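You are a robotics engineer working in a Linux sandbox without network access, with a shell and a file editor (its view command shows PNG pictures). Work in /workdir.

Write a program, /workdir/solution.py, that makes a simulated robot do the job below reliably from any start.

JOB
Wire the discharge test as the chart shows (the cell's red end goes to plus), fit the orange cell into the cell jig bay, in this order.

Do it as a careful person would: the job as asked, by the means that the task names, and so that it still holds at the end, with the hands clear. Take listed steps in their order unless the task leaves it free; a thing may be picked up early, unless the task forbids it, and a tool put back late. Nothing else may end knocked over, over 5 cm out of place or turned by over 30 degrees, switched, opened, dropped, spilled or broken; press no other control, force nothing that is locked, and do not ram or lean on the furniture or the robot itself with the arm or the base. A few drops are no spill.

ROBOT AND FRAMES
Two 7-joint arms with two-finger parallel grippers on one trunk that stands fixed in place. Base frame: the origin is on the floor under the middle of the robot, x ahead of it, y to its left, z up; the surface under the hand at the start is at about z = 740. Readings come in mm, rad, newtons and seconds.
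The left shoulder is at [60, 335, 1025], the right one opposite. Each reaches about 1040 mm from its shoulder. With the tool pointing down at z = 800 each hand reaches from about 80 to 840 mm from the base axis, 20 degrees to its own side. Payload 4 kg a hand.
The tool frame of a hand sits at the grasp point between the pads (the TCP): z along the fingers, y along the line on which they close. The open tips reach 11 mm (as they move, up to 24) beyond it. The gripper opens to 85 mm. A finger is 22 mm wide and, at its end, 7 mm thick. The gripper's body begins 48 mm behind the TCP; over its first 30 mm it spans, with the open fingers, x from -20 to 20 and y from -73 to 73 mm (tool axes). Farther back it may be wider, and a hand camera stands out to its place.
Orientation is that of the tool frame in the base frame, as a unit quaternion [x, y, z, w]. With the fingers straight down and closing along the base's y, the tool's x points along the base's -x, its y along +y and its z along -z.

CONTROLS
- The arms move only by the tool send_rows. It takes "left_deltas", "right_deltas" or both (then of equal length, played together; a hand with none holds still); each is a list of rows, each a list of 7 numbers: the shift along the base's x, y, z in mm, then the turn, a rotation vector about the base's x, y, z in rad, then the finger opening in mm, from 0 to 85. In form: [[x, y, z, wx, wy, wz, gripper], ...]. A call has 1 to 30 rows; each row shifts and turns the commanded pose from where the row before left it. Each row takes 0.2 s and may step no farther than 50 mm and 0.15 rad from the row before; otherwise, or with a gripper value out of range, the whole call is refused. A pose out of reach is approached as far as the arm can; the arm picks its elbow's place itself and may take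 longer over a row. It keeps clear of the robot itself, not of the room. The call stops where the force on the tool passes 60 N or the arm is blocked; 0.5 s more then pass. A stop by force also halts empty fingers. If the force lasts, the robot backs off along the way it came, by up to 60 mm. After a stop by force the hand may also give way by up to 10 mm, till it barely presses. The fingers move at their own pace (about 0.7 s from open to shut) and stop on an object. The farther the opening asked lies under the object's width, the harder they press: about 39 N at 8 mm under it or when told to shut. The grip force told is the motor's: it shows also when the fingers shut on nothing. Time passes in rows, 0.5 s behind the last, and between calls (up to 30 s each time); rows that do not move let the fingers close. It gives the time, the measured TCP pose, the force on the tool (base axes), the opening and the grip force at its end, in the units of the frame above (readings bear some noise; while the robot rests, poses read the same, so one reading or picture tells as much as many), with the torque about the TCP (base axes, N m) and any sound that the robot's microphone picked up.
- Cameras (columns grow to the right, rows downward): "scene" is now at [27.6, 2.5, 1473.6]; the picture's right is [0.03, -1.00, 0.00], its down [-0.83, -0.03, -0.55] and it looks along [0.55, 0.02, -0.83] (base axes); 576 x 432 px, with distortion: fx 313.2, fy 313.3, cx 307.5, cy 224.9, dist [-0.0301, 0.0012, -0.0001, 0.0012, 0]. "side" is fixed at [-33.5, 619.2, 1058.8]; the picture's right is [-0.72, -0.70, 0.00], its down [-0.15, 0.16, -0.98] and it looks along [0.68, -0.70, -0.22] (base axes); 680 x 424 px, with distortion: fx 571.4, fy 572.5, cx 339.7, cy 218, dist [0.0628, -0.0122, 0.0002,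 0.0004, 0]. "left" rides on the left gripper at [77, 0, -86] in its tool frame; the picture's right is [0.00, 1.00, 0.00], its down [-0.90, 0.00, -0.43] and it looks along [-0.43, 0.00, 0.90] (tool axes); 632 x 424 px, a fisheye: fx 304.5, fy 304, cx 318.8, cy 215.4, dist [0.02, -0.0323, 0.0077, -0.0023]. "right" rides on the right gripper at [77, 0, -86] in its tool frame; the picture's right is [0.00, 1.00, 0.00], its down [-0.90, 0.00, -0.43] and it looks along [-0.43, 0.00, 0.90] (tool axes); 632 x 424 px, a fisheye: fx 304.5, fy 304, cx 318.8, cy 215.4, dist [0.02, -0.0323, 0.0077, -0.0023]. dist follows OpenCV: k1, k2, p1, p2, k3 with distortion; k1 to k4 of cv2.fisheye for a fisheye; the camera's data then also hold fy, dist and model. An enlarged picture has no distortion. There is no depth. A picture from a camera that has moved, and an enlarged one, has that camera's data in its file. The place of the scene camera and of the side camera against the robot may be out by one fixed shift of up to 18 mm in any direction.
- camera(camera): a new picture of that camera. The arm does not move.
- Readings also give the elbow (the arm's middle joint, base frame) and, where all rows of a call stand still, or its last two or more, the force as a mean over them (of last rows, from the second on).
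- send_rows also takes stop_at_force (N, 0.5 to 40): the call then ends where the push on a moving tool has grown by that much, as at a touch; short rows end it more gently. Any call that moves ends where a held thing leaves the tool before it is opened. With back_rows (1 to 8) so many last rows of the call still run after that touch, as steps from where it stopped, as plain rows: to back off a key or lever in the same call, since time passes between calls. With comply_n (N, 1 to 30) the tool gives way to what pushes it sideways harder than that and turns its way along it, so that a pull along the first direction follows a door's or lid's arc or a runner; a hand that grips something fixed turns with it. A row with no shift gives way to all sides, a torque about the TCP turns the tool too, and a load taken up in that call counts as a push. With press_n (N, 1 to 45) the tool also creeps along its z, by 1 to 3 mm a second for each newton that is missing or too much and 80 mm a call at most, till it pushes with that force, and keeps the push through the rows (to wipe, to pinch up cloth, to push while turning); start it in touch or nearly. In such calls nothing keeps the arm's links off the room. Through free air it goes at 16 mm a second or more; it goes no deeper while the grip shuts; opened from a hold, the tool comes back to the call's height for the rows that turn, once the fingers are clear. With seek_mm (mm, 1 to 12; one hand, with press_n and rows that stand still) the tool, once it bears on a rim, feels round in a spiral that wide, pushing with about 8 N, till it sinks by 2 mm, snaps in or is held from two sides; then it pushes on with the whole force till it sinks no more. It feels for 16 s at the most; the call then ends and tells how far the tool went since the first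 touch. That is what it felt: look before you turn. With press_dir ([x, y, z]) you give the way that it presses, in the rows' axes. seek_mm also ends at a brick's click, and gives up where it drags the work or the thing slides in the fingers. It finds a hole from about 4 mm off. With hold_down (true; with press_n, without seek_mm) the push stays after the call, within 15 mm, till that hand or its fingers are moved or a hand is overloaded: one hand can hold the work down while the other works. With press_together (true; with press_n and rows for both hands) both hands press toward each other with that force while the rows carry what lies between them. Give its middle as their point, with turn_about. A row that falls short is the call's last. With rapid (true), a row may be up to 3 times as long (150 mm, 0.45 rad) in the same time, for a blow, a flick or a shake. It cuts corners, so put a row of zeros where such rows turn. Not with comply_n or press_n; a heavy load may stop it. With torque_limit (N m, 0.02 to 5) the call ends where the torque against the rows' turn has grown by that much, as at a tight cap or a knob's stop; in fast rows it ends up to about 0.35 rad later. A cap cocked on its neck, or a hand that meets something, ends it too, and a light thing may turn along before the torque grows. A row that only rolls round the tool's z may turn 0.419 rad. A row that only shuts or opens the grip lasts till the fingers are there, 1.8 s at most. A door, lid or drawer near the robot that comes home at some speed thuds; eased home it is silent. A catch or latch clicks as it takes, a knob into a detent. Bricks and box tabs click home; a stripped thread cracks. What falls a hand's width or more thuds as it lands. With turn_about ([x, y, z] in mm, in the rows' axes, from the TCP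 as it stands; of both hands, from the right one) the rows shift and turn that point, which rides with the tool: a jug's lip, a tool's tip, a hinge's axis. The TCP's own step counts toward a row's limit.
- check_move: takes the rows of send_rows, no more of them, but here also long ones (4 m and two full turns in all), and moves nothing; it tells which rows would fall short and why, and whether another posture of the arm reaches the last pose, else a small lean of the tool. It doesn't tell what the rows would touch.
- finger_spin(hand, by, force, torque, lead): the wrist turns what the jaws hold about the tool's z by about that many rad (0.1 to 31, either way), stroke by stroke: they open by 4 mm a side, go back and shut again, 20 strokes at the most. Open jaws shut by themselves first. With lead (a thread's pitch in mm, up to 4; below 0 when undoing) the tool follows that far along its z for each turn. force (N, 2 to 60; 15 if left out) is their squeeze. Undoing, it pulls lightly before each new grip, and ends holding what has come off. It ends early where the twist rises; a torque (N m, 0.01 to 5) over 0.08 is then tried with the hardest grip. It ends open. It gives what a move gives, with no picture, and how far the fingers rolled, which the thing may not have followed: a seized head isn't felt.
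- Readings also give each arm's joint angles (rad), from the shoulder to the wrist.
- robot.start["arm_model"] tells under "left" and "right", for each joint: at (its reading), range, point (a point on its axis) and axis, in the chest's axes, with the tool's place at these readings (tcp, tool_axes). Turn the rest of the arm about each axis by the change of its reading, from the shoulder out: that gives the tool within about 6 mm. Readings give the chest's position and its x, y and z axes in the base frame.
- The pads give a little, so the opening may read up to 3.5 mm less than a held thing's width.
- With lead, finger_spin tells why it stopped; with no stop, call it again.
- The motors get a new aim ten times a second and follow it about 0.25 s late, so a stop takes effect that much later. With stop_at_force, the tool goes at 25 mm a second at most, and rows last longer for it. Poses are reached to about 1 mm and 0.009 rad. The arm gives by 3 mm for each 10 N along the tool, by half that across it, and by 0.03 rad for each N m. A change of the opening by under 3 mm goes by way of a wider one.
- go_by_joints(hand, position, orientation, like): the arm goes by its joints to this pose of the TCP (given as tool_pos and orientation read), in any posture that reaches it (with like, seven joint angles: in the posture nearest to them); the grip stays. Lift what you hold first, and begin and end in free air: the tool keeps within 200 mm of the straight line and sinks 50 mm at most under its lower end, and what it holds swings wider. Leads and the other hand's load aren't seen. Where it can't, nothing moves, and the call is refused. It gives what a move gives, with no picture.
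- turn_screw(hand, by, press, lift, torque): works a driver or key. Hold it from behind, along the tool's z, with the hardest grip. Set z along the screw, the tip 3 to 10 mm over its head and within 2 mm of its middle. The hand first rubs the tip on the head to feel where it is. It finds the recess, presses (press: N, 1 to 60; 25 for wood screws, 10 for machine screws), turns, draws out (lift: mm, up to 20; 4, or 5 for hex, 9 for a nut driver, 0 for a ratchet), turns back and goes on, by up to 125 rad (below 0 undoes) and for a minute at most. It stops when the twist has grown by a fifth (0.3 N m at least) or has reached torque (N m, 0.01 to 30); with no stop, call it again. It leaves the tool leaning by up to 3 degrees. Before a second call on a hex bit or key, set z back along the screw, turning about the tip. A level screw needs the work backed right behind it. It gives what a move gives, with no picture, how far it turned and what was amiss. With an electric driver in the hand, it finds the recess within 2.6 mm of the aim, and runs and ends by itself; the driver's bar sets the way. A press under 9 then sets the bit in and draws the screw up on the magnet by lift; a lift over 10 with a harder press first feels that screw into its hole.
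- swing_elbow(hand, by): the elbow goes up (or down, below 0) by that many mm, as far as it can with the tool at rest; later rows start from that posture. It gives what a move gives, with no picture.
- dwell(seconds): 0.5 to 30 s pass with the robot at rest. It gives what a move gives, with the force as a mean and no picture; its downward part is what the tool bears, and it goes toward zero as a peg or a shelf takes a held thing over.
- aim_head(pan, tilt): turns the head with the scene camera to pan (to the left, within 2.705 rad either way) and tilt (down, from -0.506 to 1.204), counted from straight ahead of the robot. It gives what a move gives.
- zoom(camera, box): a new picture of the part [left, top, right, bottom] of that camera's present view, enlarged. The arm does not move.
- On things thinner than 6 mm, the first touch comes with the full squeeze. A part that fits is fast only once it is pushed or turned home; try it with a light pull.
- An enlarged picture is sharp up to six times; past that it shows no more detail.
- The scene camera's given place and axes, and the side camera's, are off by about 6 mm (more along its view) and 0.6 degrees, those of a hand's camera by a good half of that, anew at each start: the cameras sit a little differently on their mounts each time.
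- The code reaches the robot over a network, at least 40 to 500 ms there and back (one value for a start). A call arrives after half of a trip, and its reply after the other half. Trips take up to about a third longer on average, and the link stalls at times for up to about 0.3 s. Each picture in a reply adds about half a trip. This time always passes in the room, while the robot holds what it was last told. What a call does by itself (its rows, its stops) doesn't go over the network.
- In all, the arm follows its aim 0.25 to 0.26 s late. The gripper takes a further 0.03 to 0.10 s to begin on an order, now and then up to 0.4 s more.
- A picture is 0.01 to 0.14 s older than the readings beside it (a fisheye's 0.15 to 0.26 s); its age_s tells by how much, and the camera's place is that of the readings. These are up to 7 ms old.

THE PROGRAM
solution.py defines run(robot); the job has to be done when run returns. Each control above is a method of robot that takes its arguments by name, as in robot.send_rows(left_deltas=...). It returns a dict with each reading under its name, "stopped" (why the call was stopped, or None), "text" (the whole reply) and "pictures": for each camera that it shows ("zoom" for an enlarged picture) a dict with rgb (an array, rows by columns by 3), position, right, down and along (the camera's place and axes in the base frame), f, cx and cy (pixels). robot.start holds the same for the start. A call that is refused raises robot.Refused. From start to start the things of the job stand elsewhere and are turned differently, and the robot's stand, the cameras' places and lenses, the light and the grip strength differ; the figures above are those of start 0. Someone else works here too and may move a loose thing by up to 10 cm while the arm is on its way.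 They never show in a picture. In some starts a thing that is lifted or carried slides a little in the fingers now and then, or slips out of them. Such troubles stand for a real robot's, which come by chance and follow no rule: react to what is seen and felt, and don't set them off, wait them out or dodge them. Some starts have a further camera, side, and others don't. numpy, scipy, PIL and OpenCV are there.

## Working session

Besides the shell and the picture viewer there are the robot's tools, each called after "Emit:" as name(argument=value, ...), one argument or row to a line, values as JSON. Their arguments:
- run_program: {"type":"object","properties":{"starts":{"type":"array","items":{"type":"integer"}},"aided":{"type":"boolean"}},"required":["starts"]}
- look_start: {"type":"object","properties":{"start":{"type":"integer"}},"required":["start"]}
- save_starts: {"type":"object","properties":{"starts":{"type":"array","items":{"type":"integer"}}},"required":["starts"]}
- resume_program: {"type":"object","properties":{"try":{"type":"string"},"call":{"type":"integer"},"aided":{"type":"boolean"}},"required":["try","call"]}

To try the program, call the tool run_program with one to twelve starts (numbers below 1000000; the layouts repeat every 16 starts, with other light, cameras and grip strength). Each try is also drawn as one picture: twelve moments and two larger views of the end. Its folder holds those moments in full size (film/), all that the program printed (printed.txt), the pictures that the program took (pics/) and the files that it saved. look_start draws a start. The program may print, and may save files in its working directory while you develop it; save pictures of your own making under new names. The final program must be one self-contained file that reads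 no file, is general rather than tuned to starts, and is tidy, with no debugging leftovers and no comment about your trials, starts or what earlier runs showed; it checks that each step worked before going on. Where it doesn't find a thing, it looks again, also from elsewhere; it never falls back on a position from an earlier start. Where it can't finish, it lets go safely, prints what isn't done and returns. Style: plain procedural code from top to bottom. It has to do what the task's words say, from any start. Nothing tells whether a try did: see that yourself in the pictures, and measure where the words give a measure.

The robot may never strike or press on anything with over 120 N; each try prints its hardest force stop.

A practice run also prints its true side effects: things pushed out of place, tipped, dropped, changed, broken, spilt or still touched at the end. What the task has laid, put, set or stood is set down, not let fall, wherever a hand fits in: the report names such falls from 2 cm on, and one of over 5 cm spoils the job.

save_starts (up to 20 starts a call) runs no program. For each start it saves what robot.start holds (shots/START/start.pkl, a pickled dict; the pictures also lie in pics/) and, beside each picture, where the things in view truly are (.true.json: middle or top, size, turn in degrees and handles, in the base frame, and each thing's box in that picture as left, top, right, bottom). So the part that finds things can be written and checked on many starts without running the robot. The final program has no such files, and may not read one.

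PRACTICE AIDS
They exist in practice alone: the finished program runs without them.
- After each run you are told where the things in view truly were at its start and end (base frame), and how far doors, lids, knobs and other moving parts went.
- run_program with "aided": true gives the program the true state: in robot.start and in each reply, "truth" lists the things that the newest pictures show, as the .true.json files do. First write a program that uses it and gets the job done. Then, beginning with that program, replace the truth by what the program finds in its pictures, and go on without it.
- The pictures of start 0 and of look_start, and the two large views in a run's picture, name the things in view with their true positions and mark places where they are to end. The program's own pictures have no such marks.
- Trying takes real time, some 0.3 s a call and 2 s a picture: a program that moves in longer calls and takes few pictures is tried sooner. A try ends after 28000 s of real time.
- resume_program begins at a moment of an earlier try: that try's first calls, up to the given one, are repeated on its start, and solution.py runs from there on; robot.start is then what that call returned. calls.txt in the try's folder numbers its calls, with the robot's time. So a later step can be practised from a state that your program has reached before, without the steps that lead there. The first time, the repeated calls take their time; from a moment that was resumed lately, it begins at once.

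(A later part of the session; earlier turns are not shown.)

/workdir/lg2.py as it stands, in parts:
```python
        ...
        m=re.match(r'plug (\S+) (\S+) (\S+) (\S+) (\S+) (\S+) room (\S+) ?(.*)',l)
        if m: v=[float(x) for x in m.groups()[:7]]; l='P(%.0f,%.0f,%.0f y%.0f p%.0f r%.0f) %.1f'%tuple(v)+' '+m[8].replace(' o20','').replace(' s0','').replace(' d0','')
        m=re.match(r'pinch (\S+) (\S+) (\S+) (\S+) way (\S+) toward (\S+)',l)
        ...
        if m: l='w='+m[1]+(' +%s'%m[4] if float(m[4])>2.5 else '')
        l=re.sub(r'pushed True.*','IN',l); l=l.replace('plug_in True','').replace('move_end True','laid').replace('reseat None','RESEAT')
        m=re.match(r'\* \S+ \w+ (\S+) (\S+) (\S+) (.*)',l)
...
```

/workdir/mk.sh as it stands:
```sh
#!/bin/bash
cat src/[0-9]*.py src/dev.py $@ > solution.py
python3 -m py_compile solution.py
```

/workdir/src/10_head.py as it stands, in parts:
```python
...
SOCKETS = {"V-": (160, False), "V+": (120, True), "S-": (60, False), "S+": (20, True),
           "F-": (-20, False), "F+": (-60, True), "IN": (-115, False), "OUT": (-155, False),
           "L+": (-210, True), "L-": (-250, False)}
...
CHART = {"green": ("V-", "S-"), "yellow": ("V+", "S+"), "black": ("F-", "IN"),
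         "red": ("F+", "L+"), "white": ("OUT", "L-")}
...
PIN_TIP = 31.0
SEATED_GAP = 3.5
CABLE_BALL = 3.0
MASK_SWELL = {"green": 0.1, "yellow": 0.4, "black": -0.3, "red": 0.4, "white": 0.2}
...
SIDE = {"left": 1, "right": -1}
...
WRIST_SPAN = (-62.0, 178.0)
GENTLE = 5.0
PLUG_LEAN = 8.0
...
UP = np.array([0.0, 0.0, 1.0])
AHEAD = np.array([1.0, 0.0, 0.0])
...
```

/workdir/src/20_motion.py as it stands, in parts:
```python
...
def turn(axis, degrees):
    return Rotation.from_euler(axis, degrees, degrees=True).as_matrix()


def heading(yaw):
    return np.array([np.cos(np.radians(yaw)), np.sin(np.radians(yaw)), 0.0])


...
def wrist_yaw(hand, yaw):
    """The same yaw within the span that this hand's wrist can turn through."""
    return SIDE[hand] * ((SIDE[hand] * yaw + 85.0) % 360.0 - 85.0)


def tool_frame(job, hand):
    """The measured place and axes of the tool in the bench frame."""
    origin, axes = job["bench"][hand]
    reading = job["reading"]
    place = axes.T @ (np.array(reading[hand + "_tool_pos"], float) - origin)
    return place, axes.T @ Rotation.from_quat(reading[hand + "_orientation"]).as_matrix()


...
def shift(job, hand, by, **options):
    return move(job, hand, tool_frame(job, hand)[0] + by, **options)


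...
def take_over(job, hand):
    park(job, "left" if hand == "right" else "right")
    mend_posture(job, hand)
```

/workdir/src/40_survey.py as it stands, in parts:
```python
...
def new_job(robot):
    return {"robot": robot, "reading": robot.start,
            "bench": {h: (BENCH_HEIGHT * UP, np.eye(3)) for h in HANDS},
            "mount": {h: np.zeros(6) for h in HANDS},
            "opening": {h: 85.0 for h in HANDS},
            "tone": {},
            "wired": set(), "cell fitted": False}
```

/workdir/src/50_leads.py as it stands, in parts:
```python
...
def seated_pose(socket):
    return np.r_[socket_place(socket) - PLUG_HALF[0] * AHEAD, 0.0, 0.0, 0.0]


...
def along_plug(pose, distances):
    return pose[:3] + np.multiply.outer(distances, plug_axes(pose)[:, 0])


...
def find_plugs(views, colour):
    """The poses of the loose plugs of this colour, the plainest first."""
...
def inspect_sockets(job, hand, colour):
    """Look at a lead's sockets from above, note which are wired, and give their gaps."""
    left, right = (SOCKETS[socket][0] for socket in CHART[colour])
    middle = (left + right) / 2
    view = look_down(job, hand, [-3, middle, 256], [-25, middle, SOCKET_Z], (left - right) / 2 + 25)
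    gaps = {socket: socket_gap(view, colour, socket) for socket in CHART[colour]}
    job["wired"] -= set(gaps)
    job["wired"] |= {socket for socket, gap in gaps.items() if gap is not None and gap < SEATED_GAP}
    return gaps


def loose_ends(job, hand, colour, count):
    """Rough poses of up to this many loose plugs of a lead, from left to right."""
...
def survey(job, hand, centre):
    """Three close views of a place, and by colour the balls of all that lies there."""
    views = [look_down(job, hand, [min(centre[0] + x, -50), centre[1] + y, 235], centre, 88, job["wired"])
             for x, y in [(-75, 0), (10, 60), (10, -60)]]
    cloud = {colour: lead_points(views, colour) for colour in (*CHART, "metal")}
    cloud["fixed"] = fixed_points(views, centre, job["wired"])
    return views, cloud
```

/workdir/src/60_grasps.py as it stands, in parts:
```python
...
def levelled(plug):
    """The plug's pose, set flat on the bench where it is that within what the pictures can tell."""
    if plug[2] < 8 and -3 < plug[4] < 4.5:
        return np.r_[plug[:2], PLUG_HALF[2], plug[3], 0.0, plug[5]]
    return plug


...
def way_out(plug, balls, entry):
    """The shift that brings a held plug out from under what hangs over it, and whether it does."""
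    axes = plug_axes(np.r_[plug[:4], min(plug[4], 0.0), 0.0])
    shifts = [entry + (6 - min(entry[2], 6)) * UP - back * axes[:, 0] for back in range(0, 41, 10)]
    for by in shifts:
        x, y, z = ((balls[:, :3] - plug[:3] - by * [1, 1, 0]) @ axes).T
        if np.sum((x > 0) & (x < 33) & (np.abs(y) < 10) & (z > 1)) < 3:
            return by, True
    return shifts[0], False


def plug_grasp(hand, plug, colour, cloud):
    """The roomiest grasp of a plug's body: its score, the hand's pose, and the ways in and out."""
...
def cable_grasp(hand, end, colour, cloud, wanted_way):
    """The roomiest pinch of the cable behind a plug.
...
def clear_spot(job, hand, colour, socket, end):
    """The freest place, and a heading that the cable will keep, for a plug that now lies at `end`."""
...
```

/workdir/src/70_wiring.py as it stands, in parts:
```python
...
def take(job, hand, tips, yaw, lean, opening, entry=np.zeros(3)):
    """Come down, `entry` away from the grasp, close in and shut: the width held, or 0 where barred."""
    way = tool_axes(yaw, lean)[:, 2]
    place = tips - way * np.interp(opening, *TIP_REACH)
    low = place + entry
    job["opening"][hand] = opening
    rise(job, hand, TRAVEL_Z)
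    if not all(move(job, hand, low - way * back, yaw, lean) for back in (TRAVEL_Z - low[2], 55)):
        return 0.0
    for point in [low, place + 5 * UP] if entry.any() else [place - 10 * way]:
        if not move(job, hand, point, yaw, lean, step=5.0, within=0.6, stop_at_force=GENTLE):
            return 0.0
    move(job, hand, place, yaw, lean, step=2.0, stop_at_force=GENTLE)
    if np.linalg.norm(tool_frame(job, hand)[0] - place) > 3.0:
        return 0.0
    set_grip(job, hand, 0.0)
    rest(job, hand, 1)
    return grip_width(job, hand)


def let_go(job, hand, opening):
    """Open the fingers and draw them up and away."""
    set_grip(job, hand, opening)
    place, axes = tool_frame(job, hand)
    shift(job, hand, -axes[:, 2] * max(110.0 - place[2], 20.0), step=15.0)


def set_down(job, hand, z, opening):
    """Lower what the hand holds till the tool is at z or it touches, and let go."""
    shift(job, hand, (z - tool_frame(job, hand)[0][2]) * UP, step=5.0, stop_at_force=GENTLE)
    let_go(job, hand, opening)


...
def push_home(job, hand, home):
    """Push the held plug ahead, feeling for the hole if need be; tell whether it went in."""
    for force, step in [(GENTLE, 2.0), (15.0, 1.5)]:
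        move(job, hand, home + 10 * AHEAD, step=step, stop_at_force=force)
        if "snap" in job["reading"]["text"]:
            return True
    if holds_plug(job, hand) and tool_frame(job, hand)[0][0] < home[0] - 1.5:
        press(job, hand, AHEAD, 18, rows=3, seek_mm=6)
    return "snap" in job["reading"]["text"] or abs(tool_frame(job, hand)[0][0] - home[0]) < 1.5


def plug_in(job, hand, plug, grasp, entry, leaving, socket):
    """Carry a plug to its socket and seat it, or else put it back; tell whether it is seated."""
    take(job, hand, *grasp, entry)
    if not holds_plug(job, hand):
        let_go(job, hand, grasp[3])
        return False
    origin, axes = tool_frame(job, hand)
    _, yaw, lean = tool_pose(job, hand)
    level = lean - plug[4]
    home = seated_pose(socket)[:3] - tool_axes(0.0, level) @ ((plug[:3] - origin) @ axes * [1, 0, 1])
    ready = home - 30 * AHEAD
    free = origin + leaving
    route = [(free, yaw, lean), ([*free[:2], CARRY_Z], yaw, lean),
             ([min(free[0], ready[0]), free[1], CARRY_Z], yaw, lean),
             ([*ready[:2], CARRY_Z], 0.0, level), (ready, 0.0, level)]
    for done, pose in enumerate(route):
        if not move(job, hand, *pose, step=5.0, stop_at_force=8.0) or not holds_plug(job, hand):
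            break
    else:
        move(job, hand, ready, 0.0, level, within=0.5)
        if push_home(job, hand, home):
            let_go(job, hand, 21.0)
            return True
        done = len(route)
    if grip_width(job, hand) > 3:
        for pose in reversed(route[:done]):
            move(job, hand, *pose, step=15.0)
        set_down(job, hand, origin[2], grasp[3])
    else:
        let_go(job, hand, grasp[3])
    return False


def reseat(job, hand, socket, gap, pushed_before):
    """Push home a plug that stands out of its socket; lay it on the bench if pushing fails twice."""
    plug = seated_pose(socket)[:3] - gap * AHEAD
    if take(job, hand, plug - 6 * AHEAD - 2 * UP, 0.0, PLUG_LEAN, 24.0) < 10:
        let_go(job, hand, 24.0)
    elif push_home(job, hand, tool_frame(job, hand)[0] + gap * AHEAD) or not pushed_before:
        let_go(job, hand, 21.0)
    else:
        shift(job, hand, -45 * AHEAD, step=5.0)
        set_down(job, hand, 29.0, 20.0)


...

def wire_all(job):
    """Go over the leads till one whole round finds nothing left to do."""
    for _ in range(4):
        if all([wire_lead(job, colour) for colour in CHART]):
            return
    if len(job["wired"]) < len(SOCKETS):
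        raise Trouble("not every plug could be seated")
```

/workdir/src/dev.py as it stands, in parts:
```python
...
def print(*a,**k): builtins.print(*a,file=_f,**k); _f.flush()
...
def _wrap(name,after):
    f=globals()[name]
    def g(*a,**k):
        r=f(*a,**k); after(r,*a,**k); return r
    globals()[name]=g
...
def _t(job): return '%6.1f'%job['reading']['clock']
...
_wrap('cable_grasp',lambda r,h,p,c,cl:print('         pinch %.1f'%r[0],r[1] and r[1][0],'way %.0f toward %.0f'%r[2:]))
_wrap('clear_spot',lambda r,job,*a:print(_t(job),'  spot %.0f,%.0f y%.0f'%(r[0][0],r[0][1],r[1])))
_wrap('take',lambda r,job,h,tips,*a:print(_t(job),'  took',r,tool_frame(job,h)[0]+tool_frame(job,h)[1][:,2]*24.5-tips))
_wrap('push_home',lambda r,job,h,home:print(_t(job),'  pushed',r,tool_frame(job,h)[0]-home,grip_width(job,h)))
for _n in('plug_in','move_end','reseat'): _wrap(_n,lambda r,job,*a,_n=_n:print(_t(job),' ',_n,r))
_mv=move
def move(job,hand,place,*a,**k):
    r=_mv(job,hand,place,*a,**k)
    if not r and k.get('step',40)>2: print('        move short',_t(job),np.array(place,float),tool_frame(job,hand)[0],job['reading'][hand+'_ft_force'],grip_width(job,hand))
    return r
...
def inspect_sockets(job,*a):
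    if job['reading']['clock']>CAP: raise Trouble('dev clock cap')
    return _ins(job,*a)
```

```bash
cd /workdir && python3 - <<'EOF'
p='src/70_wiring.py'; s=open(p).read()
s=s.replace("[low, place + 5 * UP] if entry.any()","[low, place + min(entry[2], 12) * UP] if entry.any()")
s=s.replace('''or abs(tool_frame(job, hand)[0][0] - home[0]) < 1.5''','''or -1.5 < tool_frame(job, hand)[0][0] - home[0] < 4.0''')
a=s.index('def reseat'); b=s.index('def wire_all')
s=s[:a]+'''def reseat(job, hand, socket, gap):
    """Push home a plug that stands out of its socket; lay it on the bench if pushing fails twice."""
    plug = seated_pose(socket)[:3] - gap * AHEAD
    if take(job, hand, plug - 6 * AHEAD - 2 * UP, 0.0, PLUG_LEAN, 24.0) < 10:
        let_go(job, hand, 24.0)
    elif push_home(job, hand, tool_frame(job, hand)[0] + gap * AHEAD) or socket not in job["pushed"]:
        let_go(job, hand, 21.0)
    else:
        shift(job, hand, -45 * AHEAD, step=5.0)
        set_down(job, hand, 29.0, 20.0)
    job["pushed"].add(socket)


def move_end(job, hand, grasp, entry, way, toward, spot, facing):
    """Draw a plug out by its cable and lay it on the spot with this heading."""
    if not 0.4 < take(job, hand, *grasp, entry) < 6.0:
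        let_go(job, hand, 20.0)
        return
    yaw = SIDE[hand] * np.clip(SIDE[hand] * wrist_yaw(hand, grasp[1] - toward + facing), *WRIST_SPAN)
    free = tool_frame(job, hand)[0] + [*entry[:2], 4.0]
    high = min(way + 80.0, 130.0)
    drawn = free - 25 * heading(toward)
    end = np.r_[spot[:2], 34.0] - way * heading(facing)
    beyond = end + (10 + way / 2) * heading(facing)
    for place, turned in [(free, grasp[1]), (drawn + 40 * UP, grasp[1]), ([*drawn[:2], high], grasp[1]),
                          ([*beyond[:2], high], yaw), (end, yaw)]:
        move(job, hand, place, turned, 0.0, step=5.0, stop_at_force=GENTLE)
    set_down(job, hand, end[2], 30.0)


def work_on_end(job, hand, colour, end, socket, tries):
    """Plug a loose end in, or bring it into the clear first.

    The more tries it has had where it lies, the sooner it is moved by its cable. A lead lifted so
    with both ends loose tends to flip into a loop, so its other end gets a turn before that.
    """
    views, cloud = survey(job, hand, end - 12 * AHEAD)
    plugs = [levelled(p) for p in find_plugs(views, colour) if np.linalg.norm(p[:3] - end) < 20]
    room, *grasp = plug_grasp(hand, plugs[0], colour, cloud) if plugs else [-np.inf]
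    if room <= (-3.0, 1.0, np.inf)[tries % 3]:
        if tries == 0 and job["wired"].isdisjoint(CHART[colour]):
            return
        pinch_room, *pinch = cable_grasp(hand, plugs[0][:3] if plugs else end, colour, cloud,
                                         38 + 20 * (tries // 2))
        if pinch_room > (-np.inf if tries % 3 == 2 else min(room + 3.0, -2.0)):
            move_end(job, hand, *pinch, *clear_spot(job, hand, colour, socket, end))
            return
    if room > -np.inf:
        plug_in(job, hand, plugs[0], *grasp, socket)


def next_end(ends, sockets, tried):
    """The end to work on, its socket, and how many tries it has had where it lies.

    The end with the longer way goes first, as that draws the cable clear of the other.
    """
    choices = [(end, socket, sum(np.linalg.norm(end[:2] - place) < 15 for place in tried))
               for end, socket in zip(ends, sockets)]
    return min(choices, key=lambda c: (c[2], -abs(c[0][1] - SOCKETS[c[1]][0])))


def wire_lead(job, colour):
    """Work on a lead till both its plugs are seen seated; tell whether they were so already."""
    nearer = "left" if SOCKETS[CHART[colour][0]][0] > 0 else "right"
    tried = []
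    for attempt in range(11):
        take_over(job, nearer)
        gaps = inspect_sockets(job, nearer, colour)
        free = [socket for socket in CHART[colour] if socket not in job["wired"]]
        if not free or attempt == 10:
            return attempt == 0
        proud = [socket for socket in free if gaps[socket] is not None]
        if proud:
            reseat(job, nearer, proud[0], gaps[proud[0]])
            continue
        ends = loose_ends(job, nearer, colour, len(free))
        if not ends:
            return False
        end, socket, tries = next_end(ends, free, tried)
        tried.append(end[:2])
        hand = nearer if abs(end[3]) < 55 else "left" if end[3] > 0 else "right"
        take_over(job, hand)
        work_on_end(job, hand, colour, end[:3], socket, tries)


'''+s[b:]
s=s.replace('''seat it, or else put it back; tell whether it is seated."""''','''seat it, or else put it back."""''')
s=s.replace('''        let_go(job, hand, grasp[3])
        return False
    origin, axes''','''        let_go(job, hand, grasp[3])
        return
    origin, axes''').replace('''            let_go(job, hand, 21.0)
            return True
''','''            let_go(job, hand, 21.0)
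            return
''').replace('''        let_go(job, hand, grasp[3])
    return False
''','''        let_go(job, hand, grasp[3])
''')
open(p,'w').write(s)
p='src/50_leads.py'; s=open(p).read()
s=s.replace('''    job["wired"] |= {socket for socket, gap in gaps.items() if gap is not None and gap < SEATED_GAP}
''','''    job["wired"] |= {socket for socket, gap in gaps.items()
                     if gap is not None and gap < (LATCHED_GAP if socket in job["pushed"] else SEATED_GAP)}
''')
open(p,'w').write(s)
p='src/10_head.py'; s=open(p).read()
s=s.replace("SEATED_GAP = 3.5\n","SEATED_GAP = 2.0\nLATCHED_GAP = 3.5\n"); open(p,'w').write(s)
p='src/40_survey.py'; s=open(p).read()
s=s.replace('''"wired": set(), "cell''','''"wired": set(), "pushed": set(), "cell'''); open(p,'w').write(s)
p='src/dev.py'; s=open(p).read()
import re
s=re.sub(r"_wrap\('plug_grasp'.*\n","""_loc=lambda v,yaw:'%.0f/%.0f'%tuple((v@turn('z',yaw))[:2]*[-1,1]+0.01)
_wrap('plug_grasp',lambda r,h,p,c,cl:print('         plug',p,'room %.1f'%r[0],h[0]+('' if r[1] is None else ' o%.0f l%.0f s%s d%s'%(r[1][3],r[1][2]-p[4],_loc(r[2],p[3]),_loc(r[3],p[3])))))
""",s)
s=re.sub(r"_wrap\('cable_grasp'.*\n","""_wrap('cable_grasp',lambda r,*a:print('         pinch %.1f'%r[0],r[1] and r[1][0],'way %.0f toward %.0f'%r[3:],r[1] and _loc(r[2],r[4])))
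""",s)
s=s.replace("print(_t(job),' ',_n,r))","print(_t(job),' ',_n))").replace("spot %.0f,%.0f y","spot %.0f/%.0f y")
open(p,'w').write(s)
s=open('lg2.py').read()
s=s.replace(".replace(' s0','').replace(' d0','')",".replace(' l8','').replace(' s0/0','').replace(' d0/0','')")
s=s.replace("l.replace('plug_in True','').replace('move_end True','laid').replace('reseat None','RESEAT')","l.replace('plug_in','').replace('move_end','laid').replace('reseat','RESEAT')")
s=s.replace("""toward (\\S+)',l)
        if m: v=[float(x) for x in m.groups()]; l='C %.1f(%.0f,%.0f,%.0f w%.0f t%.0f)'%tuple(v)""","""toward (\\S+) ?(.*)',l)
        if m: v=[float(x) for x in m.groups()[:6]]; l='C %.1f(%.0f,%.0f,%.0f w%.0f t%.0f)'%tuple(v)+m[7]""")
open('lg2.py','w').write(s)
EOF
./mk.sh; sed -n '/^def plug_in/,/^def reseat/p' src/70_wiring.py; cat runs/01[12]_start*/out.txt | grep gaps | grep -oE "float64\([-0-9.]+\)" | sort | uniq -c
```

```text
def plug_in(job, hand, plug, grasp, entry, leaving, socket):
    """Carry a plug to its socket and seat it, or else put it back."""
    take(job, hand, *grasp, entry)
    if not holds_plug(job, hand):
        let_go(job, hand, grasp[3])
        return
    origin, axes = tool_frame(job, hand)
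    _, yaw, lean = tool_pose(job, hand)
    level = lean - plug[4]
    home = seated_pose(socket)[:3] - tool_axes(0.0, level) @ ((plug[:3] - origin) @ axes * [1, 0, 1])
    ready = home - 30 * AHEAD
    free = origin + leaving
    route = [(free, yaw, lean), ([*free[:2], CARRY_Z], yaw, lean),
             ([min(free[0], ready[0]), free[1], CARRY_Z], yaw, lean),
             ([*ready[:2], CARRY_Z], 0.0, level), (ready, 0.0, level)]
    for done, pose in enumerate(route):
        if not move(job, hand, *pose, step=5.0, stop_at_force=8.0) or not holds_plug(job, hand):
            break
    else:
        move(job, hand, ready, 0.0, level, within=0.5)
        if push_home(job, hand, home):
            let_go(job, hand, 21.0)
            return
        done = len(route)
    if grip_width(job, hand) > 3:
        for pose in reversed(route[:done]):
            move(job, hand, *pose, step=15.0)
        set_down(job, hand, origin[2], grasp[3])
    else:
        let_go(job, hand, grasp[3])


def reseat(job, hand, socket, gap):
    576 float64(0.0)
```

```bash
cd /workdir && python3 - <<'EOF'
p='src/60_grasps.py'; s=open(p).read()
s=s.replace('''        if np.sum((x > 0) & (x < 33) & (np.abs(y) < 10) & (z > 1)) < 3:
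''','''        over = (x > 0) & (x < PIN_TIP + 2) & (np.abs(y) < 10) & (z > 1)
        if over.sum() < 3 and along_plug(plug, PIN_TIP)[0] + by[0] < -3:
''').replace("    return shifts[0], False","    return shifts[2], False")
open(p,'w').write(s)
EOF
./mk.sh; cat runs/01[12]_start*/out.txt | grep gaps | sed 's/np.float64(//g' | grep -oE ": [-0-9.]+" | sort -k2,2n | uniq -c
```

```text
     21 : -1.0
    307 : -0.5
    576 : 0.0
     54 : 0.5
      1 : 1.0
      1 : 1.5
      4 : 2.5
      1 : 3.5
```

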